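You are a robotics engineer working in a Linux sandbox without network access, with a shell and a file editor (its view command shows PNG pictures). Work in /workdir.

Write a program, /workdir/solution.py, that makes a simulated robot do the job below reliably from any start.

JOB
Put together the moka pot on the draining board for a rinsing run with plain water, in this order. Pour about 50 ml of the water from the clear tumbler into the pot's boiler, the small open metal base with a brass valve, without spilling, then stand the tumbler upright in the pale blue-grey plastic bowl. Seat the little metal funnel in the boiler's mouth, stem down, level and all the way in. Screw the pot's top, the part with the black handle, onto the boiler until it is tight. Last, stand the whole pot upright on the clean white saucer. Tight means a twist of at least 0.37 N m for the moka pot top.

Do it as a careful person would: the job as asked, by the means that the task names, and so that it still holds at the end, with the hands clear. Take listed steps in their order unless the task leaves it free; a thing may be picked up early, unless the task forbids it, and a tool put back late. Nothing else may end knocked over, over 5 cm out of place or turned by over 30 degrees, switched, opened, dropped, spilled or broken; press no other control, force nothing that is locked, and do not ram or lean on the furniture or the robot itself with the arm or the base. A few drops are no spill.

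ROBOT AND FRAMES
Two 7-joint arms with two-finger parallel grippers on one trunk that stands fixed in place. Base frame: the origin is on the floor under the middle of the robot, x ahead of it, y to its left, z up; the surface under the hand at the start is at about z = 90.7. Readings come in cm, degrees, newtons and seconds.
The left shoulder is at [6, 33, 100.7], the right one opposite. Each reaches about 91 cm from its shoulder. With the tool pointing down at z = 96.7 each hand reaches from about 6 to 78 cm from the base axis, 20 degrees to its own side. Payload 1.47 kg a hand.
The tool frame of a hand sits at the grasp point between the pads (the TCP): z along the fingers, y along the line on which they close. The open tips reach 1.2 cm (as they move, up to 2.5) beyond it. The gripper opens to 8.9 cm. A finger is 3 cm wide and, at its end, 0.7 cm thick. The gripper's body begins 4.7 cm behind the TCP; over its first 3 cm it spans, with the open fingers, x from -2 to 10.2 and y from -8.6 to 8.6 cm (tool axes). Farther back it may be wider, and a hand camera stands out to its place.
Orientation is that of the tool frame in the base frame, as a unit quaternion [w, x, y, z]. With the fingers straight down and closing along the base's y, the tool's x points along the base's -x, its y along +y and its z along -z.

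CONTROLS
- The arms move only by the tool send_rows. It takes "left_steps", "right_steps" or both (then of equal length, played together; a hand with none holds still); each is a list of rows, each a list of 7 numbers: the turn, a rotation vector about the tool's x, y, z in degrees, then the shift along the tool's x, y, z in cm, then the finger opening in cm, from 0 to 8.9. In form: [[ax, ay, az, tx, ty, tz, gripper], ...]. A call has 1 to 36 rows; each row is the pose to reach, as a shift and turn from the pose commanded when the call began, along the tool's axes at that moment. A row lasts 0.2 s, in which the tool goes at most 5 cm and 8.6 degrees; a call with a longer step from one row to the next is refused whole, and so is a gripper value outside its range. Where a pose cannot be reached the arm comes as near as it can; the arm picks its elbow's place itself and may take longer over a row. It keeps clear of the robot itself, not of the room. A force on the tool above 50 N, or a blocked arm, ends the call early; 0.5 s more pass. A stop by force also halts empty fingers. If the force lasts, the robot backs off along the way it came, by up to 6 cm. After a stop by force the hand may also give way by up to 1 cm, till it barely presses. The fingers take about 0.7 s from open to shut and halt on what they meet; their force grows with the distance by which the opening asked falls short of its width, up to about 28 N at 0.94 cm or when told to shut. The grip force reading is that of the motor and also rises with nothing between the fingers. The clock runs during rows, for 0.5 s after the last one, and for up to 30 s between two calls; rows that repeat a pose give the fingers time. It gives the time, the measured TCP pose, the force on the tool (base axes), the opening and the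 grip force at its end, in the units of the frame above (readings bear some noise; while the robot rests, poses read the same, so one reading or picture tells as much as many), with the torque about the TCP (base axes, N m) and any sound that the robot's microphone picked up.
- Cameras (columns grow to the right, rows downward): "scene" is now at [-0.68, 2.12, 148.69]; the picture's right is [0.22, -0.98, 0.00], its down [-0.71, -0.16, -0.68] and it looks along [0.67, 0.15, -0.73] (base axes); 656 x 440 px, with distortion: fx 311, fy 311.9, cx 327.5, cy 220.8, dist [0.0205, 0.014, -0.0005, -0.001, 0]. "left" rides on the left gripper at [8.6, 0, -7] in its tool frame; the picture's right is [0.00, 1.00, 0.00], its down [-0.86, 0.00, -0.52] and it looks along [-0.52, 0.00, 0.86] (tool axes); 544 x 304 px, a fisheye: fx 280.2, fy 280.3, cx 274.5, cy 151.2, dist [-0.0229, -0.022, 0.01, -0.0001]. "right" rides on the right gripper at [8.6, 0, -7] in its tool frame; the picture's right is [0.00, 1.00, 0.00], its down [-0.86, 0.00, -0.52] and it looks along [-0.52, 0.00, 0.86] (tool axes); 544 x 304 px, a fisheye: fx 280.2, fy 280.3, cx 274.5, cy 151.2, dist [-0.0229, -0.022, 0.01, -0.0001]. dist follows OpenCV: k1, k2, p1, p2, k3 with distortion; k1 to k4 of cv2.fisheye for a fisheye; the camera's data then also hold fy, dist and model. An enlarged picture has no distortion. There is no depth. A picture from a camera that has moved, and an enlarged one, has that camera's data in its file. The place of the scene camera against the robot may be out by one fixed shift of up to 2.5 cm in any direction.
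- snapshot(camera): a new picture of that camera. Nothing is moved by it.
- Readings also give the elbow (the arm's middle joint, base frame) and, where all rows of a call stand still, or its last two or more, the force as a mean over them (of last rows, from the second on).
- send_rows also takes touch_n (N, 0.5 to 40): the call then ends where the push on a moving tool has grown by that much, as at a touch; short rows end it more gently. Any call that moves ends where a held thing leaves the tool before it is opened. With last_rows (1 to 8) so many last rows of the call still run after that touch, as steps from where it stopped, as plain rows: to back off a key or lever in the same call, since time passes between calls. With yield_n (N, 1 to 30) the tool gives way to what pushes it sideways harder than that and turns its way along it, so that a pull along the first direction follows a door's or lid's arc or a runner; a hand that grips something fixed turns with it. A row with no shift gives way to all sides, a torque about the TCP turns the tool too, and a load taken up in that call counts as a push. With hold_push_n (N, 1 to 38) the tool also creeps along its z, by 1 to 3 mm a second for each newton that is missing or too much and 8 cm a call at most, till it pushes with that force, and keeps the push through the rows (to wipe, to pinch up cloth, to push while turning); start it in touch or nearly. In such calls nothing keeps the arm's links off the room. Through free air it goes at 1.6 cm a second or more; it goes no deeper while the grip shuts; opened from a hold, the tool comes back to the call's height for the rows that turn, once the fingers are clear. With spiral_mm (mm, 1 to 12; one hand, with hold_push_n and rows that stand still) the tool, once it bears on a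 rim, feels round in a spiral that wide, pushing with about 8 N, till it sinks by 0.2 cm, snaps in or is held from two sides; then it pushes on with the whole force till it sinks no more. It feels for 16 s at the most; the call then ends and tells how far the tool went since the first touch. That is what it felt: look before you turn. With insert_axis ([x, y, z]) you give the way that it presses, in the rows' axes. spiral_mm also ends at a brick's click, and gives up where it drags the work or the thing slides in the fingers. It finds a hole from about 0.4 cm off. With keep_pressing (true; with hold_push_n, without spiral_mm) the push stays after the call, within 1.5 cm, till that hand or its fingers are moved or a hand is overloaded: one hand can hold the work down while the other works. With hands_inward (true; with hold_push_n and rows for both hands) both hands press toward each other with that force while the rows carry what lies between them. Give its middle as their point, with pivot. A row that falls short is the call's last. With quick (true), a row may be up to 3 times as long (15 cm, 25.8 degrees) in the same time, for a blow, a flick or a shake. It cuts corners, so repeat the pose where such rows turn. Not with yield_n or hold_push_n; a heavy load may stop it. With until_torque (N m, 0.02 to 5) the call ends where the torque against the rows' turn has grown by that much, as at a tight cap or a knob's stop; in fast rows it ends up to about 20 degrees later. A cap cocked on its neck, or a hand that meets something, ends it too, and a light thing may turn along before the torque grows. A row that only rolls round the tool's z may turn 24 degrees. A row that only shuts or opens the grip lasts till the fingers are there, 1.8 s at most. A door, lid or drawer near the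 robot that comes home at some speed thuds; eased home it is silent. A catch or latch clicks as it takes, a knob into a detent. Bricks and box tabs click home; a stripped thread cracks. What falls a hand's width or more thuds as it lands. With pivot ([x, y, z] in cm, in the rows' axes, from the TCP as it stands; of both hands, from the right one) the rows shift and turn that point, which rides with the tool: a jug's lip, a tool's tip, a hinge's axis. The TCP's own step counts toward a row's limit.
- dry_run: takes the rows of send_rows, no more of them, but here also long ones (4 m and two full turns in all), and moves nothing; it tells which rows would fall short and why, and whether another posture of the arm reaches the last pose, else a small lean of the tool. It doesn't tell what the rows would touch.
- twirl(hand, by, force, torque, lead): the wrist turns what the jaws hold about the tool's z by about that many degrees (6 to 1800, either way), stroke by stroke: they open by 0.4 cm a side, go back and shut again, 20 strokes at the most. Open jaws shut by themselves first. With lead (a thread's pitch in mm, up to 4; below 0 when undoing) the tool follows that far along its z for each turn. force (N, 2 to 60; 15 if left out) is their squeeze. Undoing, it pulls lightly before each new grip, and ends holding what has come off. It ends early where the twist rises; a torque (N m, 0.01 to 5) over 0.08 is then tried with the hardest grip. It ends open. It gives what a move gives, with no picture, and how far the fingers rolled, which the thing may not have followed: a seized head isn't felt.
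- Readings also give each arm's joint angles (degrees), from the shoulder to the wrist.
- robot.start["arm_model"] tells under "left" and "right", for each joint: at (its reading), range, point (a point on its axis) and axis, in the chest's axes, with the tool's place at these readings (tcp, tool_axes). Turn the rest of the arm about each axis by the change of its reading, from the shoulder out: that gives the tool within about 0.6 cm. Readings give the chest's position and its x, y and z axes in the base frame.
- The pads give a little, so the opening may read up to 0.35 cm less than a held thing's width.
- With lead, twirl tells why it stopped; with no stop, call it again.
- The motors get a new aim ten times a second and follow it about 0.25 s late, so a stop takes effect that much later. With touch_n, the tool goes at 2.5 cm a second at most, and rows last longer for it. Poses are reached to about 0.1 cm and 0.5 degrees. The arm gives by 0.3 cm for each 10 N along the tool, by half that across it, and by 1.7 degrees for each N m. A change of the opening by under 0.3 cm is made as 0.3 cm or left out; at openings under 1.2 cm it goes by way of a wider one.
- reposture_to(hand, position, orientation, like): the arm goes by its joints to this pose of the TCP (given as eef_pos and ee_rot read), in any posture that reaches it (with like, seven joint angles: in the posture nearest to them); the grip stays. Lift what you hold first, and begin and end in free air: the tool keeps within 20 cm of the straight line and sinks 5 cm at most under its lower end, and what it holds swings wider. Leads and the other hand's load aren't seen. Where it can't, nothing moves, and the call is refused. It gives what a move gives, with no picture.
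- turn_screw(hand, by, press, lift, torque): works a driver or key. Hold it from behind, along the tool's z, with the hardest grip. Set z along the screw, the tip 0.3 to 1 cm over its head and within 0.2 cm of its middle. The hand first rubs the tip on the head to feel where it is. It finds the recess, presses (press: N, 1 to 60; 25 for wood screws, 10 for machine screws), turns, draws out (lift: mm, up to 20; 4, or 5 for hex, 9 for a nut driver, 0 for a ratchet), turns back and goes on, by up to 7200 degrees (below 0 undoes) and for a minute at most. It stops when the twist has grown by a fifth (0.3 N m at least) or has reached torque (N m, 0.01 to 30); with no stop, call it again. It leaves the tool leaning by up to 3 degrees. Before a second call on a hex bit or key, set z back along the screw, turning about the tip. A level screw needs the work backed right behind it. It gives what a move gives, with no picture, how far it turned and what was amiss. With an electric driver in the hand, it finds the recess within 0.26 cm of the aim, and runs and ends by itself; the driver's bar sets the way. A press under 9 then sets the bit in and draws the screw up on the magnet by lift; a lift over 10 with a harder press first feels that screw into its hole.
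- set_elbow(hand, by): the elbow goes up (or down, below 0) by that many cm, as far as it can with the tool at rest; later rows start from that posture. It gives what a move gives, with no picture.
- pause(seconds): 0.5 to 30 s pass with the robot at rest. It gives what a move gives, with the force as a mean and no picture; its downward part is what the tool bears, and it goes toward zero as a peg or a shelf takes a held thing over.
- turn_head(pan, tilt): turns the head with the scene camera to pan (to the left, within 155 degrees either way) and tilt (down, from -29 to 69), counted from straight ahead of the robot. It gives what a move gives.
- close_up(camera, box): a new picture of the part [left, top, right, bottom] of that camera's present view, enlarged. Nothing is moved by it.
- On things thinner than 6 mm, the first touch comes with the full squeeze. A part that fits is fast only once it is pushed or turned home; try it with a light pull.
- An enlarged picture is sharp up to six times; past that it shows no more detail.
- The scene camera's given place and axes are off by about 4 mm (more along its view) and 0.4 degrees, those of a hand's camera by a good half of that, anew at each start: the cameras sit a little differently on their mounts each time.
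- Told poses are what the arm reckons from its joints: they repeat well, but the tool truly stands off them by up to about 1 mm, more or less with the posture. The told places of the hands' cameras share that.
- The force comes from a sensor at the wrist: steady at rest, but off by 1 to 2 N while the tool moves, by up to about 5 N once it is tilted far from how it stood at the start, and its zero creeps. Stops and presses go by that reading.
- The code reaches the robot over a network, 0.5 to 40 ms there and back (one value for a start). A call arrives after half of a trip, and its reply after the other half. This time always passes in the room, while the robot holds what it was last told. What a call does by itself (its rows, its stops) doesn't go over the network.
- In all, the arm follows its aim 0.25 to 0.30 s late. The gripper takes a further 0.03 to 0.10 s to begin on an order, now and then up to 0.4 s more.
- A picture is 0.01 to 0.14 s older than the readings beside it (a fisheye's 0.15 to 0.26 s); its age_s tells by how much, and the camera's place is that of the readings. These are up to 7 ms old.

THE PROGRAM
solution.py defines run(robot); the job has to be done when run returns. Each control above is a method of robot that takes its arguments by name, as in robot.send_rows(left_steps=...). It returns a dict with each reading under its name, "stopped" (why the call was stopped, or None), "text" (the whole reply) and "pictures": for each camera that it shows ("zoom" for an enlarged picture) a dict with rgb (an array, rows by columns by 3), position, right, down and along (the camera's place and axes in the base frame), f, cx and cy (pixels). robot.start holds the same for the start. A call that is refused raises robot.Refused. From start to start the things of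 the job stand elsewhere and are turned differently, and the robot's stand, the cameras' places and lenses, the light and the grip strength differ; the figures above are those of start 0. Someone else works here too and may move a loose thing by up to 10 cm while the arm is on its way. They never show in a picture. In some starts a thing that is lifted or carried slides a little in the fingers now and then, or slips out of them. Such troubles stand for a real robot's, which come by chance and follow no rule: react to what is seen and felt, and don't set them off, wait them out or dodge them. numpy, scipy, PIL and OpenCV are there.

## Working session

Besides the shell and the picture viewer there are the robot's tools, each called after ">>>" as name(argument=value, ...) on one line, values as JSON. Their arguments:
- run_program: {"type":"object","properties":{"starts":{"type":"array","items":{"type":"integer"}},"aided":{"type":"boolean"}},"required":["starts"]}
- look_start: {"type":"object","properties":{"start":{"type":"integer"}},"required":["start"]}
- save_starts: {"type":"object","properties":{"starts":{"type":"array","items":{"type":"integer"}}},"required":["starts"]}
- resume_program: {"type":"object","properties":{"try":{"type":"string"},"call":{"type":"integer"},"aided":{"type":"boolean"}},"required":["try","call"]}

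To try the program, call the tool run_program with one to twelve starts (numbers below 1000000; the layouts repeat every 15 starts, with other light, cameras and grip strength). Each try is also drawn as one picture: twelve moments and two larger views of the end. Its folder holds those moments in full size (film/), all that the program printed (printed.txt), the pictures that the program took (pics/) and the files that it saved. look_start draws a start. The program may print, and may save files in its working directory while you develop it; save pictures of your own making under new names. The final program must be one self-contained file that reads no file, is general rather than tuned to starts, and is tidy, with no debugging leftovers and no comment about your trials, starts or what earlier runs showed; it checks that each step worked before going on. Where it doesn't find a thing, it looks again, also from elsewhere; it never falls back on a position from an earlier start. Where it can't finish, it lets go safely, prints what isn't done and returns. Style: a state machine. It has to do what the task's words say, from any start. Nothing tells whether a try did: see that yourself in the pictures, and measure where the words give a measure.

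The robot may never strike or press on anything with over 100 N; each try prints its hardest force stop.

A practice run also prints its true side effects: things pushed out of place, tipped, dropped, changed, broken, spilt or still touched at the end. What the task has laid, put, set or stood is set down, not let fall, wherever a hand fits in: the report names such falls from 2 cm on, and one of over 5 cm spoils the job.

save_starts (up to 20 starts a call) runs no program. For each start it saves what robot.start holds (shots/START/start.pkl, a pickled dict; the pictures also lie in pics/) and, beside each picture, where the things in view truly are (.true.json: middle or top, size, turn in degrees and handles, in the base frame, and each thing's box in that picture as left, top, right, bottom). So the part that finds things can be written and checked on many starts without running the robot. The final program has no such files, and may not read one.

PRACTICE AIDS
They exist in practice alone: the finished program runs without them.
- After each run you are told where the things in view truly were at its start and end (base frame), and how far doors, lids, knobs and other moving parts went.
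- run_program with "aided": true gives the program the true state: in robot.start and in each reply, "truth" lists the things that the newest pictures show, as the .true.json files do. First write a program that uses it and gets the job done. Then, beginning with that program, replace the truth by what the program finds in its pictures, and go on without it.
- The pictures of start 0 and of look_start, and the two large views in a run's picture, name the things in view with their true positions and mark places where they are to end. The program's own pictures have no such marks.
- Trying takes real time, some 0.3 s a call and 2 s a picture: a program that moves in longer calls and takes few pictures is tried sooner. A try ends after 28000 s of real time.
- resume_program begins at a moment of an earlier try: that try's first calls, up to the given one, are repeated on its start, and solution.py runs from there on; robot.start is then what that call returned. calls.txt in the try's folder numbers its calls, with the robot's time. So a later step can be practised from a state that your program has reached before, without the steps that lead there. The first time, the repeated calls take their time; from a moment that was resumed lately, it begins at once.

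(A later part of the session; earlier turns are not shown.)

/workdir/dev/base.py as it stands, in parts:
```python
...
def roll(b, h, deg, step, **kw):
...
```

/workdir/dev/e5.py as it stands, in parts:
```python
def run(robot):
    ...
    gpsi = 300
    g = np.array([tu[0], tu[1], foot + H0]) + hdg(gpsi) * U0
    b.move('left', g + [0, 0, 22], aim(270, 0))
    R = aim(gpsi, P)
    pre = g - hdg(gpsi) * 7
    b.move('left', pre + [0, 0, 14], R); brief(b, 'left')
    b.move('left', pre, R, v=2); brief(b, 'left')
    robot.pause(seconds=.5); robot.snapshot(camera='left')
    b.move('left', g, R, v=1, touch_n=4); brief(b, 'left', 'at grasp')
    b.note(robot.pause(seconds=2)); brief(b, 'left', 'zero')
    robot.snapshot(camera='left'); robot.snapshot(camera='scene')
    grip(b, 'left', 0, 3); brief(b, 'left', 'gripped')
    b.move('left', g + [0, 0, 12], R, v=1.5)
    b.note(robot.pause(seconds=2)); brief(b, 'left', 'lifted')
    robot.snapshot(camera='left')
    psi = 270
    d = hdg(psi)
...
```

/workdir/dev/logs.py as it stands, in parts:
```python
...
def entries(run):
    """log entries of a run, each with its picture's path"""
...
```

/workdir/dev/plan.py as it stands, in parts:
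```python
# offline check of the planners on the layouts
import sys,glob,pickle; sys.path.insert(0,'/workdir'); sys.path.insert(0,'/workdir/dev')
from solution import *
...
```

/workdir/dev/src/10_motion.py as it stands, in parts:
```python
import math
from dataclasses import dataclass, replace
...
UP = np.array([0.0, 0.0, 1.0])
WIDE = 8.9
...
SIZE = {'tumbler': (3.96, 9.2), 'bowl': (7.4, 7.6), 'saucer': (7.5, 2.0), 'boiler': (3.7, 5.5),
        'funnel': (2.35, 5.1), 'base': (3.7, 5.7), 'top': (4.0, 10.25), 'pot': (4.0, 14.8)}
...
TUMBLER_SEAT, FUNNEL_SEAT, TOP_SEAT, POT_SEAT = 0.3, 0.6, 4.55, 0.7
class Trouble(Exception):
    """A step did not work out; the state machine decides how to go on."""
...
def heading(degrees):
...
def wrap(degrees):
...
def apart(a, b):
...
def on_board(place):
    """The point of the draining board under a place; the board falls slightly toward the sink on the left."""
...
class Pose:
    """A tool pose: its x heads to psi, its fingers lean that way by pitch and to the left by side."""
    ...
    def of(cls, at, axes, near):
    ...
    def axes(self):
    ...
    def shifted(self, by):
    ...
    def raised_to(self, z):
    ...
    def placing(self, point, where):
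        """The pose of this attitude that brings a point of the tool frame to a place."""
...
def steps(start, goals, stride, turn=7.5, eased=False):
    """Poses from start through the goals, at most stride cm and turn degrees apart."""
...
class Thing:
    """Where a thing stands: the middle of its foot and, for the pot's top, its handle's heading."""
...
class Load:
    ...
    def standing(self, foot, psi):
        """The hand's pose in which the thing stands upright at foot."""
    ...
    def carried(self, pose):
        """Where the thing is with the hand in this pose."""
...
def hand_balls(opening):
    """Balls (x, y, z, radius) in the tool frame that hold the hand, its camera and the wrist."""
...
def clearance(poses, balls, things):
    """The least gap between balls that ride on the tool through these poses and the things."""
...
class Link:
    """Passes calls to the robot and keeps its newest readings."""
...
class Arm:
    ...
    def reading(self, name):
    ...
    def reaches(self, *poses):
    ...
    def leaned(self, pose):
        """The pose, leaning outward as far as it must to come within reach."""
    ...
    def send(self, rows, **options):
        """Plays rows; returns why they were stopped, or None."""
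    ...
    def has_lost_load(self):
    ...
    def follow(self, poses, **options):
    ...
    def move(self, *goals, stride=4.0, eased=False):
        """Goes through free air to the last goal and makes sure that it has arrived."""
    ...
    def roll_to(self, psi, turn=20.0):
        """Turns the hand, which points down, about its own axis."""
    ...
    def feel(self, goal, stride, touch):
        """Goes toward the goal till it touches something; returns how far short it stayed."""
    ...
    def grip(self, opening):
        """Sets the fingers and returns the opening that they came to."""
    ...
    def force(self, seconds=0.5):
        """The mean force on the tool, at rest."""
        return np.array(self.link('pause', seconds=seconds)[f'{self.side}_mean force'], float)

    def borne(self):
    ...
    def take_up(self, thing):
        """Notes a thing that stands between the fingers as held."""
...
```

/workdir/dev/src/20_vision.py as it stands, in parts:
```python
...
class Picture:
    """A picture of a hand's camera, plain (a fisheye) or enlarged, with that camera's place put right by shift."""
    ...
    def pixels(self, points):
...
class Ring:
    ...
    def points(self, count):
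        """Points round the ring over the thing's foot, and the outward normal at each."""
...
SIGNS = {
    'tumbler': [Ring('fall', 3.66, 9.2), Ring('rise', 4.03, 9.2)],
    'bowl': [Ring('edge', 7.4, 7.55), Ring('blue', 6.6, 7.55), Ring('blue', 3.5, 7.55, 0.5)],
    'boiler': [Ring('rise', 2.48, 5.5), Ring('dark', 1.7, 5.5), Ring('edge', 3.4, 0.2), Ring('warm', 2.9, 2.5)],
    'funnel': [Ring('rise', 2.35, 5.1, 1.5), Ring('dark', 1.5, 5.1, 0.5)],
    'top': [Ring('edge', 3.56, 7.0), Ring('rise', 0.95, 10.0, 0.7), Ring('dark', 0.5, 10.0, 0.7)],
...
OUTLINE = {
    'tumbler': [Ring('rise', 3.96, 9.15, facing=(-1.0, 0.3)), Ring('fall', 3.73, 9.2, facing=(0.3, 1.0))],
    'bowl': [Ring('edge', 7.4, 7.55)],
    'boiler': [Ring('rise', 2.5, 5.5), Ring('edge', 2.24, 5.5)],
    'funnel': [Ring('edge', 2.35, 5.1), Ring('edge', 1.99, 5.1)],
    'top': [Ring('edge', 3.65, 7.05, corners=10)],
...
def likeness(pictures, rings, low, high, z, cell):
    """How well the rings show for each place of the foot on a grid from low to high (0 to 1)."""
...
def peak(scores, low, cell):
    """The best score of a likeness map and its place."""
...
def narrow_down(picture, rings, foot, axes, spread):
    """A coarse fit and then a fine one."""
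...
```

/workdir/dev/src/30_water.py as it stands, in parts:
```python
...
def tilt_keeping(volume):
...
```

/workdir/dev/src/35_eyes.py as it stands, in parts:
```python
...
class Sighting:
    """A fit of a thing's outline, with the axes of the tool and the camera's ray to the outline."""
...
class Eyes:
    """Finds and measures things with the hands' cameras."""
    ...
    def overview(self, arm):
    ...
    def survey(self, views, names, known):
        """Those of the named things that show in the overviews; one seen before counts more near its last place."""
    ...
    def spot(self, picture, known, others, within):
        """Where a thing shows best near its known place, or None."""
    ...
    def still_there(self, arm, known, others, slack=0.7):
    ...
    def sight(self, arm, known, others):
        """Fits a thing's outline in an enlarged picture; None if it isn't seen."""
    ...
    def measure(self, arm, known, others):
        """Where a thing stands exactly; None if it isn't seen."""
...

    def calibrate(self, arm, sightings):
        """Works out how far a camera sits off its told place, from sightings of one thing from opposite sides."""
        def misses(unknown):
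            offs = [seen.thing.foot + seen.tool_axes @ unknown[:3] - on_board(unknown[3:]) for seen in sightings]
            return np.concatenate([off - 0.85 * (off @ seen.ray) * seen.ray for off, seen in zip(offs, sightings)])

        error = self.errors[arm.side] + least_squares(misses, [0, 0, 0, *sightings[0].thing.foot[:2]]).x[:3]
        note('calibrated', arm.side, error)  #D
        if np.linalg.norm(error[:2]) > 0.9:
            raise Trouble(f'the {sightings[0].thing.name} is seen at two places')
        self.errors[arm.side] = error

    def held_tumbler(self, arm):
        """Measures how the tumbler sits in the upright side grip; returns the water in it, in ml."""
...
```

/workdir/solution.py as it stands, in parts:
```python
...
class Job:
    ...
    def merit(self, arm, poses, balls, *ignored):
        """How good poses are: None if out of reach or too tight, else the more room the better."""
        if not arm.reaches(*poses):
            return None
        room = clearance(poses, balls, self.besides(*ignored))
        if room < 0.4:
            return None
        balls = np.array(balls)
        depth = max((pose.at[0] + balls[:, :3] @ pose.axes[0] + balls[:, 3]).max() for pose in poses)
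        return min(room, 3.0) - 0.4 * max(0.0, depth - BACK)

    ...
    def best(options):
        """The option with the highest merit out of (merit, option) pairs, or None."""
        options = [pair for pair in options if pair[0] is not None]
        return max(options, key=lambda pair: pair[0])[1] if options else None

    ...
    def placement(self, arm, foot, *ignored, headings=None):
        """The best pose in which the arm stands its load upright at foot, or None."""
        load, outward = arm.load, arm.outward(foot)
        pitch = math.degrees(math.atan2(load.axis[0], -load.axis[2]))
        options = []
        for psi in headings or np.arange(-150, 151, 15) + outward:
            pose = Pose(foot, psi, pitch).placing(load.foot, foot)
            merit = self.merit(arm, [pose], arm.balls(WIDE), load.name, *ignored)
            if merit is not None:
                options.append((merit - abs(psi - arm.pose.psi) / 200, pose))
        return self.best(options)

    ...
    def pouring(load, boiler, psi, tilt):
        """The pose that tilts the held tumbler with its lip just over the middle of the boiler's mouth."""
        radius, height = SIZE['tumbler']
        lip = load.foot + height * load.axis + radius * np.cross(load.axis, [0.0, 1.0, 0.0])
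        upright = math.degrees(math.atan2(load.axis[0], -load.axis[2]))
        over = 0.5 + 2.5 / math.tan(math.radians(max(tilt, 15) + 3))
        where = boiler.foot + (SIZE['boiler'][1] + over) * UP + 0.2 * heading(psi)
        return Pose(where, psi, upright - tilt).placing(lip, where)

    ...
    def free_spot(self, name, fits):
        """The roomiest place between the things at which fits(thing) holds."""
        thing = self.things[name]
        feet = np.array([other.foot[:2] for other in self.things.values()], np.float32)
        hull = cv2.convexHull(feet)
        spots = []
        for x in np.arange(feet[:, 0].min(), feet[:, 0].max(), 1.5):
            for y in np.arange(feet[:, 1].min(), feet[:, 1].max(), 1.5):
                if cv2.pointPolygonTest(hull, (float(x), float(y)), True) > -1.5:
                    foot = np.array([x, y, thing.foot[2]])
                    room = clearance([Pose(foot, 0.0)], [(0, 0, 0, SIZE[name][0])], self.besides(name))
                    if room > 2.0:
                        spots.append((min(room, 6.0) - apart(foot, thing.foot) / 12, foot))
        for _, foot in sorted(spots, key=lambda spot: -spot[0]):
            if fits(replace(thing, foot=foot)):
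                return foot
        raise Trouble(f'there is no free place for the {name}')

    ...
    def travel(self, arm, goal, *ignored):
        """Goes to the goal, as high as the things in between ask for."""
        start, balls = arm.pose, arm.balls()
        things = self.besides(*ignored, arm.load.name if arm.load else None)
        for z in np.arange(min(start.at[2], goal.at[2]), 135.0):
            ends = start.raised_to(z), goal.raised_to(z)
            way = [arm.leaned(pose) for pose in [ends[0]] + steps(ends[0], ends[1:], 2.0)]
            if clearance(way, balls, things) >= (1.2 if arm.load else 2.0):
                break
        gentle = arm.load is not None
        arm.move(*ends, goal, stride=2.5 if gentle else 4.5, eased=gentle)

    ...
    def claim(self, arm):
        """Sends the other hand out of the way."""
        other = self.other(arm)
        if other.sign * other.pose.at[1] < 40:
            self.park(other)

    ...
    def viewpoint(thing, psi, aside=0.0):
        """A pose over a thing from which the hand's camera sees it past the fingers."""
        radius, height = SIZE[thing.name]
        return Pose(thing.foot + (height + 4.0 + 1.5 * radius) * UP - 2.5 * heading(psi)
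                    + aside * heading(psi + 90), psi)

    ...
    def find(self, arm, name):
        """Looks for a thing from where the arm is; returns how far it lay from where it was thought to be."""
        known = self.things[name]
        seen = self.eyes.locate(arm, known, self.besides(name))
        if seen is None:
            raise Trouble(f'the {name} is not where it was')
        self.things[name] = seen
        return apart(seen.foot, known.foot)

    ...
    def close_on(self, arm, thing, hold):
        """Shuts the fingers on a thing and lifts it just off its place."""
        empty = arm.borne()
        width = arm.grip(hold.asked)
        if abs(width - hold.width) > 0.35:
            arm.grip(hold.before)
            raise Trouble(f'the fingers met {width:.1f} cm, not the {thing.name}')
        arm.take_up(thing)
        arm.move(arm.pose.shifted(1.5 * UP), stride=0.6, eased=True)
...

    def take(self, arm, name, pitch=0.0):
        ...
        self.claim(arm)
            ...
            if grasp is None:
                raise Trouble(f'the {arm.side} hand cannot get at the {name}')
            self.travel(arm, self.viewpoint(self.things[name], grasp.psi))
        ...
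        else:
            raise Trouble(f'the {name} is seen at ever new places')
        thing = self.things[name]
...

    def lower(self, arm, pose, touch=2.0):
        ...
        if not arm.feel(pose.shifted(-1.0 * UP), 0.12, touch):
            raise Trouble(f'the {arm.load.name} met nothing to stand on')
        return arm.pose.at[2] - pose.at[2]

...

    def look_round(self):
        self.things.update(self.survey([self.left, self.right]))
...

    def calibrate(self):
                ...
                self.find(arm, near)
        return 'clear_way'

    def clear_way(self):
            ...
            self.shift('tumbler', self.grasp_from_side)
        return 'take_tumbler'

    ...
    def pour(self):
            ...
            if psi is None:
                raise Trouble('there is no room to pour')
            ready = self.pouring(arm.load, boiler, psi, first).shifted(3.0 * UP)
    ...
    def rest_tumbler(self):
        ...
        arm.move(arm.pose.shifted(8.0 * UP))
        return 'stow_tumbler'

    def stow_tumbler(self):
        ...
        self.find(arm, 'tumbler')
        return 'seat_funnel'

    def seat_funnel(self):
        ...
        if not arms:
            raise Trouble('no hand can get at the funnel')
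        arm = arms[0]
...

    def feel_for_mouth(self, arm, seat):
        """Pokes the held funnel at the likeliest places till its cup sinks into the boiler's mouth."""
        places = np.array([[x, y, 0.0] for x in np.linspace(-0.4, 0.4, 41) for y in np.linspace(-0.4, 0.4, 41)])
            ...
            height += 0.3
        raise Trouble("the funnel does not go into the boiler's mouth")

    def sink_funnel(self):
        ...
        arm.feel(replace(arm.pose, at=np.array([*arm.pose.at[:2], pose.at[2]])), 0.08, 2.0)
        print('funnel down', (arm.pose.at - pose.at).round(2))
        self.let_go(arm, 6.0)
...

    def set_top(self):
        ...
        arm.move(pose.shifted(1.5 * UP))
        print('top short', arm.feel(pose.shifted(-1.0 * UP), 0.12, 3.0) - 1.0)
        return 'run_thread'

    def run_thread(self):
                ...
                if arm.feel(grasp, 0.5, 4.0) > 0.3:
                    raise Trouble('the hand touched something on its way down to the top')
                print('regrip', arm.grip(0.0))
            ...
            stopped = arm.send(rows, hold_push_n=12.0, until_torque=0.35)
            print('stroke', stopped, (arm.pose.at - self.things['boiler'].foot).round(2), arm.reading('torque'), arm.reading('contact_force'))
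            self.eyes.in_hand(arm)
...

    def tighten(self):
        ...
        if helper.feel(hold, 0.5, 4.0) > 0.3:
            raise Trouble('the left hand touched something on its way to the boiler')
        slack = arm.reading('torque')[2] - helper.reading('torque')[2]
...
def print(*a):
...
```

```bash
cd /workdir; cat > dev/src/40_job.py <<'E'


# ---------------------------------------------------------------- planning and handling

@dataclass(frozen=True)
class Hold:
    """How a thing is taken: the TCP's height over its foot, and the openings before, asked and expected."""
    height: float
    before: float
    asked: float
    width: float


FROM_ABOVE = {'boiler': Hold(6.9, 7.2, 4.3, 4.95), 'base': Hold(6.9, 7.2, 4.3, 4.95),
              'funnel': Hold(6.9, 7.0, 0.0, 4.55), 'tumbler': Hold(7.8, WIDE, 0.0, 7.85),
              'top': Hold(6.0, WIDE, 0.0, 6.95), 'pot': Hold(6.0 + TOP_SEAT, WIDE, 0.0, 6.95)}
FROM_SIDE = Hold(3.6, WIDE, 0.0, 7.45)
SIDE_PITCH, SIDE_SHORT = 60.0, 1.5
CLUTTER_X = 71.0


def best(options):
    """The option with the highest merit out of (merit, option) pairs, or None."""
    return max(options, key=lambda pair: pair[0])[1] if options else None


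class Hands:
    """Both arms, what they know of the things on the board, and the moves that all steps share."""

    def __init__(self, robot):
        self.link = Link(robot)
        self.left, self.right = self.arms = Arm(self.link, 'left'), Arm(self.link, 'right')
        self.eyes = Eyes(self.link)
        self.things = {}

    def holder(self, name):
        return next((arm for arm in self.arms if arm.load and arm.load.name == name), None)

    def besides(self, *names):
        return [thing for name, thing in self.things.items() if name not in names and not self.holder(name)]

    # ---- choosing poses

    def merit(self, arm, poses, balls, *ignored):
        """How good poses are: None if out of reach or too tight, else the more room the better."""
        if not arm.reaches(*poses):
            return None
        room = clearance(poses, balls, self.besides(*ignored))
        if room < 0.4:
            return None
        balls = np.array(balls)
        depth = max((pose.at[0] + balls[:, :3] @ pose.axes[0] + balls[:, 3]).max() for pose in poses)
        return min(room, 3.0) - 0.4 * max(0.0, depth - CLUTTER_X)

    def grasp_from_above(self, arm, thing, pitch=0.0):
        hold = FROM_ABOVE[thing.name]
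        at = thing.foot + hold.height * UP
        outward = arm.outward(at)
        if thing.handle is None:
            headings = np.arange(-150, 151, 15) + outward
        else:
            headings = [outward + wrap(thing.handle + turn - outward) for turn in (180, 0, 144, 216, 36, -36)]
        under = [other.name for other in self.besides() if apart(other.foot, thing.foot) < 2.0]
        options = []
        for psi in headings:
            grasp = Pose(at, psi, pitch)
            merit = self.merit(arm, [grasp], hand_balls(hold.before), thing.name, *under)
            if merit is not None:
                spout_ahead = thing.handle is not None and abs(wrap(psi - thing.handle)) > 170
                options.append((merit + spout_ahead - abs(psi - outward) / 200, grasp))
        return best(options)

    @staticmethod
    def side_grasp(thing, psi):
        return Pose(thing.foot + FROM_SIDE.height * UP - SIDE_SHORT * heading(psi), psi, SIDE_PITCH)

    @staticmethod
    def before_side(grasp):
        return grasp.shifted(-8.0 * heading(grasp.psi) + 4.0 * UP)

    def grasp_from_side(self, thing):
        options = []
        for psi in range(-130, 91, 5):
            grasp = self.side_grasp(thing, psi)
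            way = [self.before_side(grasp), *steps(self.before_side(grasp), [grasp], 2.0)]
            merit = self.merit(self.left, way, hand_balls(WIDE), thing.name)
            if merit is not None:
                options.append((merit - abs(psi + 60) / 60, grasp))
        return best(options)

    def placement(self, arm, foot, *ignored):
        """The best pose in which the arm stands its load upright at foot, or None."""
        options = []
        for psi in np.arange(-150, 151, 15) + arm.outward(foot):
            pose = arm.load.standing(foot, psi)
            merit = self.merit(arm, [pose], arm.balls(WIDE), *ignored)
            if merit is not None:
                options.append((merit - abs(psi - arm.pose.psi) / 200, pose))
        return best(options)

    def free_spot(self, name, liked, fits):
        """A roomy place between the things, near the liked one, at which the named thing fits its purpose."""
        thing = self.things[name]
        feet = np.array([other.foot[:2] for other in self.things.values()], np.float32)
        hull, spots = cv2.convexHull(feet), []
        for x in np.arange(feet[:, 0].min(), feet[:, 0].max() + 1, 1.0):
            for y in np.arange(feet[:, 1].min(), feet[:, 1].max() + 1, 1.0):
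                if cv2.pointPolygonTest(hull, (float(x), float(y)), True) > -2.0:
                    foot = on_board([x, y])
                    room = clearance([Pose(foot, 0.0)], [(0, 0, 0, SIZE[name][0])], self.besides(name))
                    if room > 2.0:
                        spots.append((min(room, 6.0) - apart(foot, liked) / 4, foot))
        for _, foot in sorted(spots, key=lambda spot: -spot[0]):
            if fits(replace(thing, foot=foot)):
                return foot
        return None

    # ---- moving about

    def travel(self, arm, goal):
        """Goes to the goal, as high as the things in between ask for."""
        start, balls, things = arm.pose, arm.balls(), self.besides()
        for z in np.arange(min(start.at[2], goal.at[2]), 135.0):
            ends = start.raised_to(z), goal.raised_to(z)
            way = [arm.leaned(pose) for pose in [ends[0], *steps(ends[0], ends[1:], 2.0)]]
            if clearance(way, balls, things) >= (1.2 if arm.load else 2.0):
                break
        arm.move(*ends, goal, stride=2.5 if arm.load else 4.5, eased=arm.load is not None)

    def park(self, arm):
        at, psi = np.array([30.0, arm.sign * 46.0, 122.0]), -arm.sign * 10.0
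        if arm.load:
            at = np.array([38.0, arm.sign * 42.0, 112.0])
        self.travel(arm, Pose(at, psi, arm.load.upright if arm.load else 0.0))

    def claim(self, arm):
        """Sends the other hand out of the way."""
        other = self.left if arm is self.right else self.right
        if other.sign * other.pose.at[1] < 40:
            self.park(other)

    # ---- looking

    @staticmethod
    def viewpoint(thing, psi):
        """A pose over a thing from which the hand's camera sees it past the fingers."""
        radius, height = SIZE[thing.name]
        return Pose(thing.foot + (height + 4.0 + 1.5 * radius) * UP - 3.5 * heading(psi), psi)

    def study(self, arm, name, view=None):
        """Measures a thing from the pose view(thing), and follows it if it has been moved; returns that pose."""
        self.claim(arm)
        for _ in range(4):
            known = self.things[name]
            pose = view(known) if view else self.viewpoint(known, arm.outward(known.foot))
            if pose is None:
                raise Trouble(f'the {arm.side} hand cannot get at the {name}')
            self.travel(arm, pose)
            seen = self.eyes.measure(arm, known, self.besides(name))
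            if seen is None:
                raise Trouble(f'the {name} is not where it was')
            self.things[name] = seen
            if apart(seen.foot, known.foot) < 1.2:
                return pose
        raise Trouble(f'the {name} is seen at ever new places')

    def confirm(self, arm, name, slack=0.7):
        if not self.eyes.still_there(arm, self.things[name], self.besides(name), slack):
            raise Trouble(f'the {name} has been moved')

    # ---- taking and putting

    def close_on(self, arm, thing, grasp, hold):
        """Feels its way to the grasp, shuts the fingers on the thing and lifts it just off its place."""
        self.confirm(arm, thing.name)
        if arm.feel(grasp, 0.5, 4.0) > 0.3:
            raise Trouble(f'the hand touched something on its way to the {thing.name}')
        arm.move(grasp)
        self.eyes.debug(arm, 'at grasp')  #D
        width = arm.grip(hold.asked)
        if abs(width - hold.width) > 0.35:
            arm.grip(hold.before)
            raise Trouble(f'the fingers met {width:.1f} cm, not the {thing.name}')
        arm.take_up(thing)
        arm.move(arm.pose.shifted(1.5 * UP), stride=0.6, eased=True)
        self.eyes.debug(arm, 'lifted')  #D

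    def take(self, arm, name, pitch=0.0):
        """Picks a thing up from above."""
        def view(thing):
            grasp = self.grasp_from_above(arm, thing, pitch)
            return grasp and self.viewpoint(thing, grasp.psi)

        hold = FROM_ABOVE[name]
        arm.grip(hold.before)
        psi = self.study(arm, name, view).psi
        thing = self.things[name]
        if thing.handle is not None:
            psi += wrap(10 * (thing.handle - psi)) / 10
        grasp = Pose(thing.foot + hold.height * UP, psi, pitch)
        arm.move(grasp.shifted(4.5 * UP), stride=2.5)
        self.close_on(arm, thing, grasp, hold)

    def lower(self, arm, pose):
        """Lowers the load till it rests, which has to be about where the pose has it."""
        arm.move(pose.shifted(1.8 * UP), stride=1.5, eased=True)
        self.eyes.debug(arm, 'lowering')  #D
        touched = arm.feel(pose.shifted(-1.0 * UP), 0.12, 2.0)
        note('lower', arm.load.name, arm.pose.at[2] - pose.at[2])  #D
        if not touched:
            raise Trouble(f'the {arm.load.name} met nothing to stand on')

    def let_go(self, arm, foot):
        """Opens the fingers and notes that the load now stands at foot."""
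        load, arm.load = arm.load, None
        self.things[load.name] = replace(load.carried(arm.pose), foot=foot)
        arm.grip(FROM_ABOVE[load.name].before)

    def draw_back(self, arm):
        """Takes an open hand off what it has stood down."""
        pose = arm.pose
        if pose.pitch > 45:
            arm.move(self.before_side(pose), self.before_side(pose).shifted(6.0 * UP), stride=1.5)
        else:
            arm.move(pose.shifted(7.0 * UP), stride=2.0)

    def put(self, arm, foot, psi):
        """Stands the load down at foot and takes the hand off it."""
        pose = arm.load.standing(foot, psi)
        self.travel(arm, pose.shifted(2.0 * UP))
        self.lower(arm, pose)
        self.let_go(arm, foot)
        self.draw_back(arm)

    def shift(self, name, liked, fits):
        """Stands a thing at a free place that suits better, with a free hand that reaches both."""
        for pitch in (0.0, 12.0, 24.0):
            for arm in self.arms:
                if arm.load or not self.grasp_from_above(arm, self.things[name], pitch):
                    continue
                foot = self.free_spot(name, liked, lambda moved: fits(moved) and self.grasp_from_above(arm, moved, pitch))
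                if foot is not None:
                    note('SHIFT', name, arm.side, pitch, self.things[name].foot, foot)  #D
                    self.take(arm, name, pitch)
                    self.put(arm, foot, (self.placement(arm, foot) or arm.pose).psi)
                    return
        raise Trouble(f'the {name} cannot be stood where the hands can work on it')

    def set_aside(self, arm):
        """Stands the load down on the board, near where it was taken."""
        name = arm.load.name
        foot = self.free_spot(name, self.things[name].foot, lambda moved: self.placement(arm, moved.foot))
        if foot is None:
            raise Trouble(f'there is no free place for the {name}')
        self.put(arm, foot, self.placement(arm, foot).psi)


# ---------------------------------------------------------------- the job

WANTED_ML = 50.0
TWIST = 0.52

STEPS = {'calibrate': 'finding the things', 'clear_way': 'pouring 50 ml of water into the boiler',
         'stow_tumbler': 'standing the tumbler in the bowl', 'take_funnel': 'seating the funnel',
         'take_top': 'screwing the top on', 'tighten': 'tightening the top', 'serve': 'standing the pot on the saucer'}

# The places (x, y to the hand's side, z) and pitches from which the board is looked over, in turn.
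LOOKOUTS = [(32.0, 17.0, 133.0, 45.0), (26.0, 9.0, 130.0, 40.0), (38.0, 25.0, 130.0, 50.0)]


class Job(Hands):
    """The state machine: each state does one thing, checks it and returns the next state."""

    def __init__(self, robot):
        super().__init__(robot)
        self.step = 'calibrate'
        self.troubles = []
        self.full, self.lag, self.pours = None, 3.0, 0
        self.rest = None

    def run(self, state='look_round'):
        while state:
            note('==', state, self.link.readings['time_s'])  #D
            if state in STEPS and state != self.step:
                self.step, self.troubles = state, []
            try:
                state = getattr(self, state)()
            except Trouble as trouble:
                note('TROUBLE', trouble)  #D
                self.eyes.debug(None, 'trouble')  #D
                self.troubles.append(str(trouble))
                state = 'recover' if len(self.troubles) < 3 else 'give_up'

    def recover(self):
        """Gets the hands clear of whatever they were at."""
        for arm in self.arms:
            if arm.has_lost_load():
                thing, arm.load = arm.load.carried(arm.pose), None
                self.things[thing.name] = replace(thing, foot=on_board(thing.foot))
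            if arm.load:
                pose = arm.pose.raised_to(min(arm.pose.at[2] + 8.0, 112.0))
                arm.move(pose, Pose(pose.at, pose.psi, arm.load.upright), stride=1.5, eased=True)
            elif arm.pose.at[2] < 112.0:
                arm.grip(max(arm.reading('opening'), 7.0))
                self.draw_back(arm)
        return 'look_round'

    def give_up(self):
        """Stands down what is held, gets the hands clear and tells what is left to do."""
        for arm in self.arms:
            with suppress(Trouble):
                if arm.load and not arm.has_lost_load():
                    self.set_aside(arm)
                self.park(arm)
        left = list(STEPS.values())[list(STEPS).index(self.step):]
        print(f'Stopped because {self.troubles[-1]}. Not done: {"; ".join(left)}.')

    def look_round(self):
        x, y, z, pitch = LOOKOUTS[max(0, len(self.troubles) - bool(self.things)) % len(LOOKOUTS)]
        free = [arm for arm in self.arms if arm.load is None]
        views = []
        for arm in self.arms:
            looker = arm if arm in free else free[0]
            if len(free) < 2:
                self.claim(looker)
            self.travel(looker, Pose(np.array([x, arm.sign * y, z]), 0.0, pitch))
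            views.append(self.eyes.overview(looker))
        names = [thing.name for thing in self.besides() if thing.foot[2] < on_board(thing.foot)[2] + 0.2]
        if self.step == 'calibrate':
            names = ['bowl', 'saucer', 'tumbler', 'top', 'boiler', 'funnel']
        self.things.update(self.eyes.survey(views, names, self.things))
        missing = [name for name in names if name not in self.things]
        if missing:
            raise Trouble(f'the {" and the ".join(missing)} could not be found')
        return self.step

    def calibrate(self):
        for arm in (self.right, self.left):
            self.claim(arm)
            funnel, sightings = self.things['funnel'], []
            for turn in (-90, 90):
                self.travel(arm, self.viewpoint(funnel, arm.outward(funnel.foot) + turn))
                sightings.append(self.eyes.sight(arm, funnel, self.besides('funnel')))
            if None in sightings:
                raise Trouble('the funnel is not where it was')
            self.eyes.calibrate(arm, sightings)
        return 'clear_way'

    # ---- the water

    def workable(self, boiler):
        """Whether both hands can work on the boiler there, with room for the top's handle to go round."""
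        above = boiler.foot + 15.0 * UP
        return (all(arm.reaches(Pose(above, arm.outward(above))) for arm in self.arms)
                and apart(boiler.foot, self.things['bowl'].foot) > 15.0)

    def make_workable(self, name):
        if not self.workable(self.things[name]):
            self.shift(name, (43.0, 5.0), self.workable)

    def clear_way(self):
        self.make_workable('boiler')
        self.study(self.right if self.left.load else self.left, 'boiler')
        if not self.workable(self.things['boiler']):
            raise Trouble('the boiler stands out of reach')
        return 'pour' if self.left.load else 'take_tumbler'

    def take_tumbler(self):
        arm = self.left
        arm.grip(WIDE)
        self.study(arm, 'tumbler')
        if self.grasp_from_side(self.things['tumbler']) is None:
            self.shift('tumbler', (45.0, 25.0), self.grasp_from_side)
            self.study(arm, 'tumbler')
        tumbler = self.things['tumbler']
        grasp = self.grasp_from_side(tumbler)
        if grasp is None:
            raise Trouble('there is no room to take the tumbler from the side')
        self.travel(arm, self.before_side(grasp).shifted(6.0 * UP))
        arm.move(self.before_side(grasp), stride=2.5)
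        self.close_on(arm, tumbler, grasp, FROM_SIDE)
        return 'pour'

    def pouring(self, psi, tilt):
        """The pose that tilts the held tumbler with its lip just over the middle of the boiler's mouth."""
        load, (radius, height) = self.left.load, SIZE['tumbler']
        lip = load.foot + height * load.axis + radius * np.cross(load.axis, [0.0, 1.0, 0.0])
        over = 0.5 + 2.5 / math.tan(math.radians(max(tilt, 15) + 3))
        where = self.things['boiler'].foot + (SIZE['boiler'][1] + over) * UP + 0.2 * heading(psi)
        return Pose(where, psi, load.upright - tilt).placing(lip, where)

    def pouring_heading(self, first, last):
        options = []
        for psi in range(-130, 61, 10):
            poses = [self.pouring(psi, tilt) for tilt in np.linspace(first, last, 4)]
            poses.append(self.pouring(psi, 0).raised_to(poses[0].at[2] + 8))
            merit = self.merit(self.left, poses, self.left.balls(), 'boiler')
            if merit is not None:
                options.append((merit - abs(psi + 60) / 60, psi))
        if not options:
            raise Trouble('there is no room to pour')
        return best(options)

    def pour(self):
        """Tips the tumbler once, as far as should leave the right amount, while the right hand watches the boiler."""
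        arm = self.left
        water = self.eyes.held_tumbler(arm)
        self.full = self.full or water
        if self.full - water > WANTED_ML - 5.0:
            return 'stow_tumbler'
        if self.pours == 4:
            raise Trouble('the water does not run')
        first = tilt_keeping(water) - 8.0
        last = min(tilt_keeping(self.full - WANTED_ML) + self.lag, 88.0)
        psi = self.pouring_heading(first, last)
        self.travel(self.right, Pose(self.things['boiler'].foot + 27.0 * heading(-100) + 25.0 * UP, -100.0, -12.0))
        ready = self.pouring(psi, first).shifted(3.0 * UP)
        upright = self.pouring(psi, 0).raised_to(ready.at[2] + 4.0)
        self.travel(arm, upright)
        arm.move(ready, self.pouring(psi, first), stride=1.5, eased=True)
        self.eyes.debug(arm, 'ready')  #D
        self.confirm(self.right, 'boiler', 0.9)
        tilts = [*np.linspace(first, last, 21)[1:], *[last] * 10, *np.linspace(last, first, 7)[1:]]
        self.pours += 1
        stopped = arm.follow([self.pouring(psi, tilt) for tilt in tilts])
        self.eyes.debug(arm, 'poured')  #D
        arm.move(ready, upright, stride=1.5, eased=True)
        water = self.eyes.held_tumbler(arm)
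        if not stopped:
            self.lag = float(np.clip(last - tilt_keeping(water), 0.0, self.lag + 6.0))
        note('POUR', psi, 'full %.1f first %.1f last %.1f poured %.1f lag %.1f' % (self.full, first, last, self.full - water, self.lag), stopped)  #D
        return 'pour'

    def stow_tumbler(self):
        """Changes to a grip from above, which fits into the bowl, and stands the tumbler in it."""
        def view(bowl):
            pose = self.placement(arm, bowl.foot + TUMBLER_SEAT * UP, 'bowl')
            return pose and pose.shifted(9.5 * UP)

        arm = self.left
        self.claim(arm)
        if arm.load and arm.load.upright > 45:
            tumbler = self.things['tumbler']
            grasp = self.grasp_from_side(tumbler)
            self.put(arm, tumbler.foot, grasp.psi) if grasp else self.set_aside(arm)
        if arm.load is None:
            self.study(arm, 'bowl')
            self.take(arm, 'tumbler', pitch=15.0)
        psi = self.study(arm, 'bowl', view).psi
        foot = self.things['bowl'].foot + TUMBLER_SEAT * UP
        self.lower(arm, arm.load.standing(foot, psi))
        self.let_go(arm, foot)
        self.draw_back(arm)
        self.study(arm, 'tumbler')
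        bowl = self.eyes.measure(arm, self.things['bowl'], [])
        if bowl is None or apart(bowl.foot, self.things['tumbler'].foot) > 2.5:
            raise Trouble('the tumbler does not stand in the bowl')
        return 'take_funnel'

    # ---- the funnel

    def take_funnel(self):
        self.make_workable('boiler')
        if not self.holder('funnel'):
            arms = [arm for arm in (self.right, self.left) if self.grasp_from_above(arm, self.things['funnel'])]
            if not arms:
                raise Trouble('no hand can get at the funnel')
            self.take(arms[0], 'funnel')
        return 'seat_funnel'

    def feel_for_mouth(self, arm, seat):
        """Pokes the held funnel at the likeliest places till its cup sinks into the boiler's mouth."""
        places = np.array([[x, y, 0.0] for x in np.linspace(-0.4, 0.4, 41) for y in np.linspace(-0.4, 0.4, 41)])
        belief = -0.5 * (places ** 2).sum(1) / 0.15 ** 2
        height = 2.4
        for _ in range(16):
            aim = seat.shifted(places[belief.argmax()])
            arm.follow([arm.pose.raised_to(seat.at[2] + height), aim.shifted(height * UP)])
            free = arm.force()
            arm.feel(aim.shifted(0.9 * UP), 0.06, 1.2)
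            height = arm.pose.at[2] - seat.at[2]
            note('  poke', aim.at - seat.at, arm.pose.at - seat.at)  #D
            if height > 1.15:
                arm.send([[0, 0, 0, 0, 0, 0, arm.asked]] * 5, hold_push_n=2.0)
                note('     press', arm.pose.at - seat.at, arm.reading('mean force') - free)  #D
            if arm.pose.at[2] - seat.at[2] < max(1.15, height - 0.2):
                return
            push = (arm.reading('mean force') - free) * [1, 1, 0]
            ways = (seat.at + places - arm.pose.at) * [1, 1, 0]
            lengths = np.linalg.norm(ways, axis=1) + 1e-6
            belief += ways @ push / lengths * 2.5 / max(1.0, np.linalg.norm(push) / 0.6)
            belief -= 3.0 * np.exp(-(lengths / 0.08) ** 4)
            height += 0.3
        raise Trouble("the funnel does not go into the boiler's mouth")

    def seat_funnel(self):
        def view(boiler):
            pose = self.placement(arm, boiler.foot + FUNNEL_SEAT * UP, 'boiler')
            return pose and pose.shifted(7.5 * UP - 3.5 * heading(pose.psi))

        arm = self.holder('funnel')
        psi = self.study(arm, 'boiler', view).psi
        foot = self.things['boiler'].foot
        seat = arm.load.standing(foot + FUNNEL_SEAT * UP, psi)
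        arm.move(seat.shifted(6.0 * UP), seat.shifted(3.0 * UP), stride=1.5)
        self.eyes.debug(arm, 'over mouth')  #D
        self.feel_for_mouth(arm, seat)
        touched = arm.feel(replace(arm.pose, at=np.array([*arm.pose.at[:2], seat.at[2] - 0.1])), 0.08, 2.0)
        note('funnel down', arm.pose.at - seat.at)  #D
        if not touched:
            raise Trouble('the funnel did not meet the boiler')
        self.let_go(arm, foot + FUNNEL_SEAT * UP)
        self.things['base'] = Thing('base', foot)
        del self.things['funnel'], self.things['boiler']
        self.step, self.troubles = 'take_top', []
        self.study(arm, 'base', lambda base: self.viewpoint(base, psi))
        arm.grip(3.4)
        flange = Pose(self.things['base'].foot + 8.15 * UP, psi)
        arm.move(flange.shifted(2.0 * UP), stride=2.0)
        arm.feel(flange.shifted(-0.6 * UP), 0.1, 4.0)
        note('flange', arm.pose.at - flange.at)  #D
        self.draw_back(arm)
        self.eyes.debug(arm, 'pressed')  #D
        return 'take_top'

    # ---- the top

    def take_top(self):
        arm = self.right
        self.make_workable('base')
        if arm.load is None:
            if not self.grasp_from_above(arm, self.things['top']):
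                self.shift('top', (52.0, -8.0), lambda moved: self.grasp_from_above(arm, moved))
            self.take(arm, 'top')
        return 'set_top'

    def set_top(self):
        def view(base):
            psi = arm.outward(base.foot) + arm.ROLL
            return arm.load.standing(base.foot + (TOP_SEAT + 5.5) * UP - 4.5 * heading(psi), psi)

        arm = self.right
        psi = self.study(arm, 'base', view).psi
        seat = arm.load.standing(self.things['base'].foot + TOP_SEAT * UP, psi)
        arm.move(seat.shifted(3.0 * UP), stride=2.0, eased=True)
        self.eyes.debug(arm, 'over base')  #D
        self.empty = arm.borne()
        touched = arm.feel(seat.shifted(-0.3 * UP), 0.12, 3.0)
        note('top short', arm.pose.at - seat.at)  #D
        if not touched:
            raise Trouble('the top did not meet the boiler')
        return 'run_thread'

    def regrip_top(self):
        """Lets the top stand on the boiler and takes it again with the wrist turned back; returns that turn."""
        arm, load = self.right, self.right.load
        back = max(turn for turn in (324, 288, 252, 216) if abs(wrap(2 * (load.handle - turn))) < 90)
        top = replace(load.carried(arm.pose), foot=np.array([*arm.pose.at[:2], self.things['base'].foot[2] + TOP_SEAT]))
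        grasp = Pose(top.foot + FROM_ABOVE['top'].height * UP, arm.pose.psi + back)
        self.let_go(arm, top.foot)
        arm.move(Pose(grasp.at + 4.0 * UP, arm.pose.psi), stride=2.0)
        arm.roll_to(grasp.psi)
        if arm.feel(grasp, 0.5, 4.0) > 0.3:
            raise Trouble('the hand touched something on its way down to the top')
        note('regrip', arm.grip(0.0))  #D
        arm.grip(0.0)
        arm.take_up(top)
        return back

    def run_thread(self):
        """Turns the top down till the boiler turns along, and lifts the pot to see that it holds together."""
        arm, turn = self.right, 324
        for stroke in range(3):
            if stroke:
                turn = self.regrip_top()
            free = arm.reading('torque')[2]
            for part in range(3):  #D
                stopped = arm.send([[0, 0, turn * k / 36, 0, 0, 0, arm.asked] for k in range(1, 13)], hold_push_n=12.0, until_torque=0.35, keep_pressing=True)  #D
                note('stroke', stroke, stopped, arm.pose.at - self.things['base'].foot, arm.reading('torque')[2] - free, arm.reading('contact_force'))  #D
            self.eyes.debug(arm, 'stroke')  #D
        pose, top = arm.pose, arm.load.carried(arm.pose)
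        arm.move(Pose(pose.at + 3.0 * UP, pose.psi), stride=0.8, eased=True)
        note('boiler weight', arm.borne() - self.empty)  #D
        if arm.borne() - self.empty < 0.7:
            raise Trouble('the thread did not catch')
        arm.load = replace(arm.load, name='pot', foot=arm.load.foot - TOP_SEAT * arm.load.axis)
        self.things['pot'] = Thing('pot', on_board(top.foot), top.handle)
        del self.things['top'], self.things['base']
        return 'tighten'

    def tighten(self):
        """Holds the pot up by its top and twists it against the left hand, which takes the boiler from the side."""
        arm, helper = self.right, self.left
        if arm.load is None:
            self.take(arm, 'pot')
        self.claim(arm)
        foot, psi = on_board([46.0, -3.0]) + 18.0 * UP, -55.0
        self.travel(arm, arm.load.standing(foot, arm.pose.psi))
        start = next(turn for turn in np.arange(arm.ROLL, -arm.ROLL, -5) + arm.outward(foot)
                     if 45 <= (psi + 180 - turn - arm.load.handle) % 360 <= 200)
        arm.roll_to(start, 12.0)
        self.eyes.debug(arm, 'pot up')  #D
        hold = Pose(foot + 1.3 * UP - 0.8 * heading(psi), psi, 90.0)
        helper.grip(WIDE)
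        self.travel(helper, hold.shifted(-11.0 * heading(psi)))
        self.eyes.debug(helper, 'pot side')  #D
        if helper.feel(hold, 0.5, 4.0) > 0.3:
            raise Trouble('the left hand touched something on its way to the boiler')
        slack = arm.reading('torque')[2] - helper.reading('torque')[2]
        width = helper.grip(0.0)
        twist = 0.0
        log = []  #D
        while twist < TWIST and start - arm.pose.psi < 100:
            turn = float(np.clip((TWIST - twist) / 0.055, 3.0, 8.0))
            arm.send([[0, 0, turn * k / 2, 0, 0, 0, arm.asked] for k in (1, 2)])
            twist = (arm.reading('torque')[2] - helper.reading('torque')[2] - slack) / 2
            log.append('%d:%.2f' % (start - arm.pose.psi, twist))  #D
        note('TWIST', width, *log)  #D
        helper.grip(WIDE)
        helper.move(hold.shifted(-11.0 * heading(psi)), stride=2.5)
        self.eyes.debug(helper, 'pot side')  #D
        self.park(helper)
        if twist < TWIST:
            raise Trouble('the top is still loose')
        return 'serve'

    def serve(self):
        def view(saucer):
            pose = self.placement(arm, saucer.foot + POT_SEAT * UP, 'saucer')
            return pose and pose.shifted(5.0 * UP + 12.0 * heading(pose.psi + 90) * np.sign(math.cos(math.radians(pose.psi))))

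        arm = self.right
        if arm.load is None:
            self.take(arm, 'pot')
        psi = self.study(arm, 'saucer', view).psi
        foot = self.things['saucer'].foot + POT_SEAT * UP
        pose = arm.load.standing(foot, psi)
        self.travel(arm, pose.shifted(3.0 * UP))
        self.lower(arm, pose)
        self.let_go(arm, foot)
        self.draw_back(arm)
        self.study(arm, 'pot', lambda pot: self.viewpoint(pot, psi))
        saucer = self.eyes.measure(arm, self.things['saucer'], [])
        if saucer is None or apart(saucer.foot, self.things['pot'].foot) > 1.5:
            raise Trouble('the pot does not stand in the middle of the saucer')
        self.park(arm)
        return None
E
sed -i 's/^import math$/import math\nfrom contextlib import suppress/' dev/src/10_motion.py
cat > dev/src/90_aided.py <<'E'


import json, builtins
def note(*a):
    f_ = lambda x: ('%.2f' % x) if isinstance(x, (float, np.floating)) else '[' + ' '.join('%.2f' % v for v in np.ravel(x)) + ']' if isinstance(x, (np.ndarray, list, tuple)) and not isinstance(x, str) else str(x)
    with open('notes.txt', 'a') as f: builtins.print(*map(f_, a), file=f)
_call = Link.__call__
LOG, STATE = [], {'tag': '', 'truth': None, 'n': 0}
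def _logged(self, control, **k):
    r = _call(self, control, **k); STATE['n'] += 1
    sound = [l for l in r['text'].split('\n') if 'sound' in l or 'hear' in l]
    if sound or (r.get('stopped') and 'by as much as was asked' not in r['stopped']): note('   !', r.get('time_s'), control, (r.get('stopped') or '')[:150], *sound)
    with open('calls.jsonl', 'a') as f: f.write(json.dumps(dict(c=control, n=STATE['n'], o={a: b for a, b in k.items() if 'steps' not in a}, **{a: b for a, b in r.items() if a not in ('pictures', 'truth', 'arm_model', 'text')})) + '\n')
    if control in ('snapshot', 'close_up'):
        side = k['camera']; R = self.readings; arm = {a.side: a for a in STATE['job'].arms}.get(side)
        if control == 'snapshot': STATE['truth'] = r.get('truth')
        LOG.append(dict(tag=STATE['tag'], kind=control, n=STATE['n'], side=side, at=R.get(side + '_eef_pos'), rot=R.get(side + '_ee_rot'), opening=R.get(side + '_opening'), time=R['time_s'],
                        truth=r.get('truth') if control == 'snapshot' else None, known=STATE.get('known'), err=arm and STATE['job'].eyes.errors[side].tolist(),
                        load=arm and arm.load and [arm.load.name, arm.load.foot.tolist(), arm.load.axis.tolist(), arm.load.handle]))
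        json.dump(LOG, open('log.json', 'w'))
    return r
Link.__call__ = _logged
TRUE = {'tumbler': 'tumbler', 'bowl': 'small plastic bowl', 'boiler': 'moka pot boiler', 'funnel': 'moka pot funnel',
        'top': 'moka pot top', 'saucer': 'saucer'}
def true_thing(truth, name):
    if name in ('base', 'pot'):
        t = true_thing(truth, {'base': 'boiler', 'pot': 'top'}[name])
        return t and Thing(name, t.foot - TOP_SEAT * UP * (name == 'pot'), t.handle)
    T = {t['name']: t for t in truth or []}
    if name == 'bowl' and 'suds bowl' in T: return Thing(name, np.array(T['suds bowl']['top']) - .3 * UP)
    if name == 'top' and TRUE[name] not in T and 'moka pot lid' in T: return Thing(name, np.array(T['moka pot lid']['centre']) - 7.7 * UP, -90.)
    if TRUE[name] not in T: return None
    t = T[TRUE[name]]; c = np.array(t['centre'], float)
    c[2] = (c[2] + sum(t['foot_top_z']) / 2) / 2 - {'top': 3.47}.get(name, SIZE[name][1] / 2)
    if name == 'top':
        c -= 1.3 * heading(t['yaw'])
        if 'moka pot lid' in T: c[:2] = (c[:2] + T['moka pot lid']['centre'][:2]) / 2
        return Thing(name, c, t['yaw'])
    return Thing(name, c)
def _wrap_eyes():
    E = dict(vars(Eyes))
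    def tagged(name, tag):
        def f(s, arm, *a):
            STATE['tag'] = tag + (' ' + a[0].name if a else ''); STATE['known'] = a and a[0].foot.tolist()
            r = E[name](s, arm, *a)
            if a:
                t = true_thing(STATE['truth'], a[0].name)
                if t and apart(t.foot, a[0].foot) > 1.5: note('   MOVED', t.name, a[0].foot, t.foot, 'hand', arm.side, arm.reading('eef_pos'), 't', s.link.readings['time_s'])
                if name == 'measure': note('MEASURE', a[0].name, arm.side, r and t and r.foot - t.foot, r and t and r.handle and wrap(r.handle - t.handle), 'FAILED' if r is None else '')
                if name == 'still_there' and not r: note('NOT THERE', a[0].name, t and t.foot - a[0].foot)
            return r
        setattr(Eyes, name, f)
    tagged('overview', 'survey'); tagged('still_there', 'confirm'); tagged('measure', 'measure'); tagged('sight', 'sight'); tagged('held_tumbler', 'water')
    def debug(s, arm, tag):
        STATE['tag'] = tag
        if arm is None:
            for c in ('left', 'right', 'scene'): s.link('snapshot', camera=c)
            return
        truth = s.link('snapshot', camera=arm.side).get('truth')
        if not arm.load or not truth: return
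        n = {'pot': 'top', 'base': 'boiler'}.get(arm.load.name, arm.load.name); t = true_thing(truth, n)
        tt = [x for x in truth if x['name'] == TRUE[n]]
        if not tt: note('   held not listed', n); return
        pose = arm.pose; h = {'top': 3.47}.get(n, SIZE[n][1] / 2)
        c = pose.axes.T @ (t.foot + h * UP - pose.at); e = arm.load.foot + arm.load.axis * (h + 4.55 * (arm.load.name == 'pot'))
        note('HAND', tag, n, c - e, 'tilt', tt[0]['tilt'], 'expected', round(math.degrees(math.acos(min(1, (pose.axes @ arm.load.axis)[2])))), 'w', arm.reading('opening'), 't', s.link.readings['time_s'], 'call', STATE['n'])
    Eyes.debug = debug
_wrap_eyes()
E
cat > dev/src/95_run.py <<'E'


def run(robot):
    job = Job(robot)
    STATE['job'] = job  #D
    job.run()
E
cat > dev/mk.sh <<'E'
#!/bin/bash
cd /workdir/dev/src; cat 10_motion.py 20_vision.py 30_water.py 35_eyes.py 40_job.py 90_aided.py ${1:-95_run.py} > /workdir/solution.py; cd /workdir; python3 -c "import solution"; python3 -m pyflakes solution.py 2>/dev/null | head
E
cat > dev/vt.py <<'E'
import sys,json,glob,os,time
sys.path.insert(0,'/workdir/dev')
from logs import entries
from PIL import Image
src=''.join(open('/workdir/dev/src/'+f).read() for f in ('10_motion.py','20_vision.py','30_water.py','35_eyes.py','40_job.py','90_aided.py'))
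exec(src)
def note(*a): pass
def load(f):
    p=json.load(open(f.replace('.png','.json'))); p['rgb']=np.array(Image.open(f).convert('RGB')); return p
def pose_of(e): return Pose.of(e['at'],Rotation.from_quat(np.roll(e['rot'],-1)).as_matrix(),0)
def pic_of(e): return Picture(load(e['pic']),pose_of(e).axes@np.array(e.get('err') or [0,0,0.]))
def draw(pic,rings,foot,axes,img=None,col=(0,255,0)):
    if img is None: img=np.ascontiguousarray(np.clip(pic.rgb-8,0,255).astype(np.uint8))
    for r in rings:
        for u,v in pic.pixels(foot+r.points(60)[0]@axes.T):
            if abs(u)<2000 and abs(v)<2000: cv2.circle(img,(int(round(u)),int(round(v))),1,col,-1)
    return img
np.set_printoptions(precision=2,suppress=True,linewidth=200)
def peaks(scores, low, cell, count):
    scores, found, gap = scores.copy(), [], round(2.0 / cell)
    for _ in range(count):
        i, j = np.unravel_index(scores.argmax(), scores.shape)
        found.append((float(scores[i, j]), np.asarray(low) + cell * np.array([i, j])))
        scores[max(0, i - gap):i + gap + 1, max(0, j - gap):j + gap + 1] = -1
    return found
E
dev/mk.sh; cat > /tmp/t6.py <<'E'
# calibrate offline on 021 pairs; funnel radius check
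exec(open('/workdir/dev/vt.py').read())
for run in sorted(glob.glob('runs/021_*')):
    L=[e for e in entries(run) if e['tag'] in('zoom funnel','zoom boiler')][:4]; out=[]
    for pair in (L[:2],L[2:]):
        n=pair[0]['tag'][5:]; S=[]
        for e in pair:
            T=true_thing(e['truth'],n); pic=pic_of(e); low=T.foot[:2]-2
            s,p=peak(likeness([pic],SIGNS[n],low,low+4,T.foot[2],.08),low,.08)
            f,ax,q=narrow_down(pic,OUTLINE[n],np.array([*p,T.foot[2]]),np.eye(3),[.3,.3,.3,.01,.01,.01]); ray=f+5.2*UP-pic.eye
            S.append(Sighting(Thing(n,f),pose_of(e).axes,ray/np.linalg.norm(ray)))
        E=Eyes(None); A=type('A',(),{'side':'left'}); 
        try: E.calibrate(A,S)
        except Trouble as t: print(t)
        er=E.errors['left']; P=[s.thing.foot+s.tool_axes@er for s in S]
        out+=[n,er,'dz %.2f'%(P[0][2]-P[1][2]),(np.mean(P,0)-T.foot)]
    print(run[-2:],*out)
E
python3 /tmp/t6.py
```

```text
31 funnel [ 0.48  0.11 -0.33] dz -0.12 [ 0.02  0.16 -0.01] boiler [ 0.28  0.05 -0.21] dz 0.03 [-0.05  0.09 -0.07]
32 funnel [-0.2   0.15 -0.19] dz -0.09 [-0.08  0.23 -0.01] funnel [-0.11  0.18 -0.33] dz 0.07 [-0.07  0.14 -0.01]
33 boiler [-0.08 -0.07  0.32] dz -0.81 [-0.11  0.   -0.02] funnel [-0.09  0.2  -0.02] dz -0.08 [ 0.16 -0.02  0.01]
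34 funnel [ 0.19  0.13 -0.12] dz -0.02 [0.04 0.04 0.07] boiler [-0.05  0.14 -0.18] dz 0.56 [ 0.02 -0.11  0.04]
35 funnel [ 0.37 -0.13 -0.58] dz -0.03 [ 0.    0.02 -0.01] boiler [-0.48  0.15  0.09] dz 0.01 [ 0.06  0.18 -0.06]
36 funnel [ 0.07 -0.11  0.14] dz -0.00 [ 0.   -0.04  0.05] boiler [-0.2  -0.07  0.41] dz 0.80 [-0.09 -0.25  0.04]
38 boiler [-0.04  0.13 -0.17] dz -0.90 [-0.22  0.16 -0.02] funnel [ 0.24 -0.3  -0.58] dz -0.06 [-0.09  0.16 -0.02]Traceback (most recent call last):
  File "/tmp/t6.py", line 6, in <module>
    n=pair[0]['tag'][5:]; S=[]
      ~~~~^^^
IndexError: list index out of range
```

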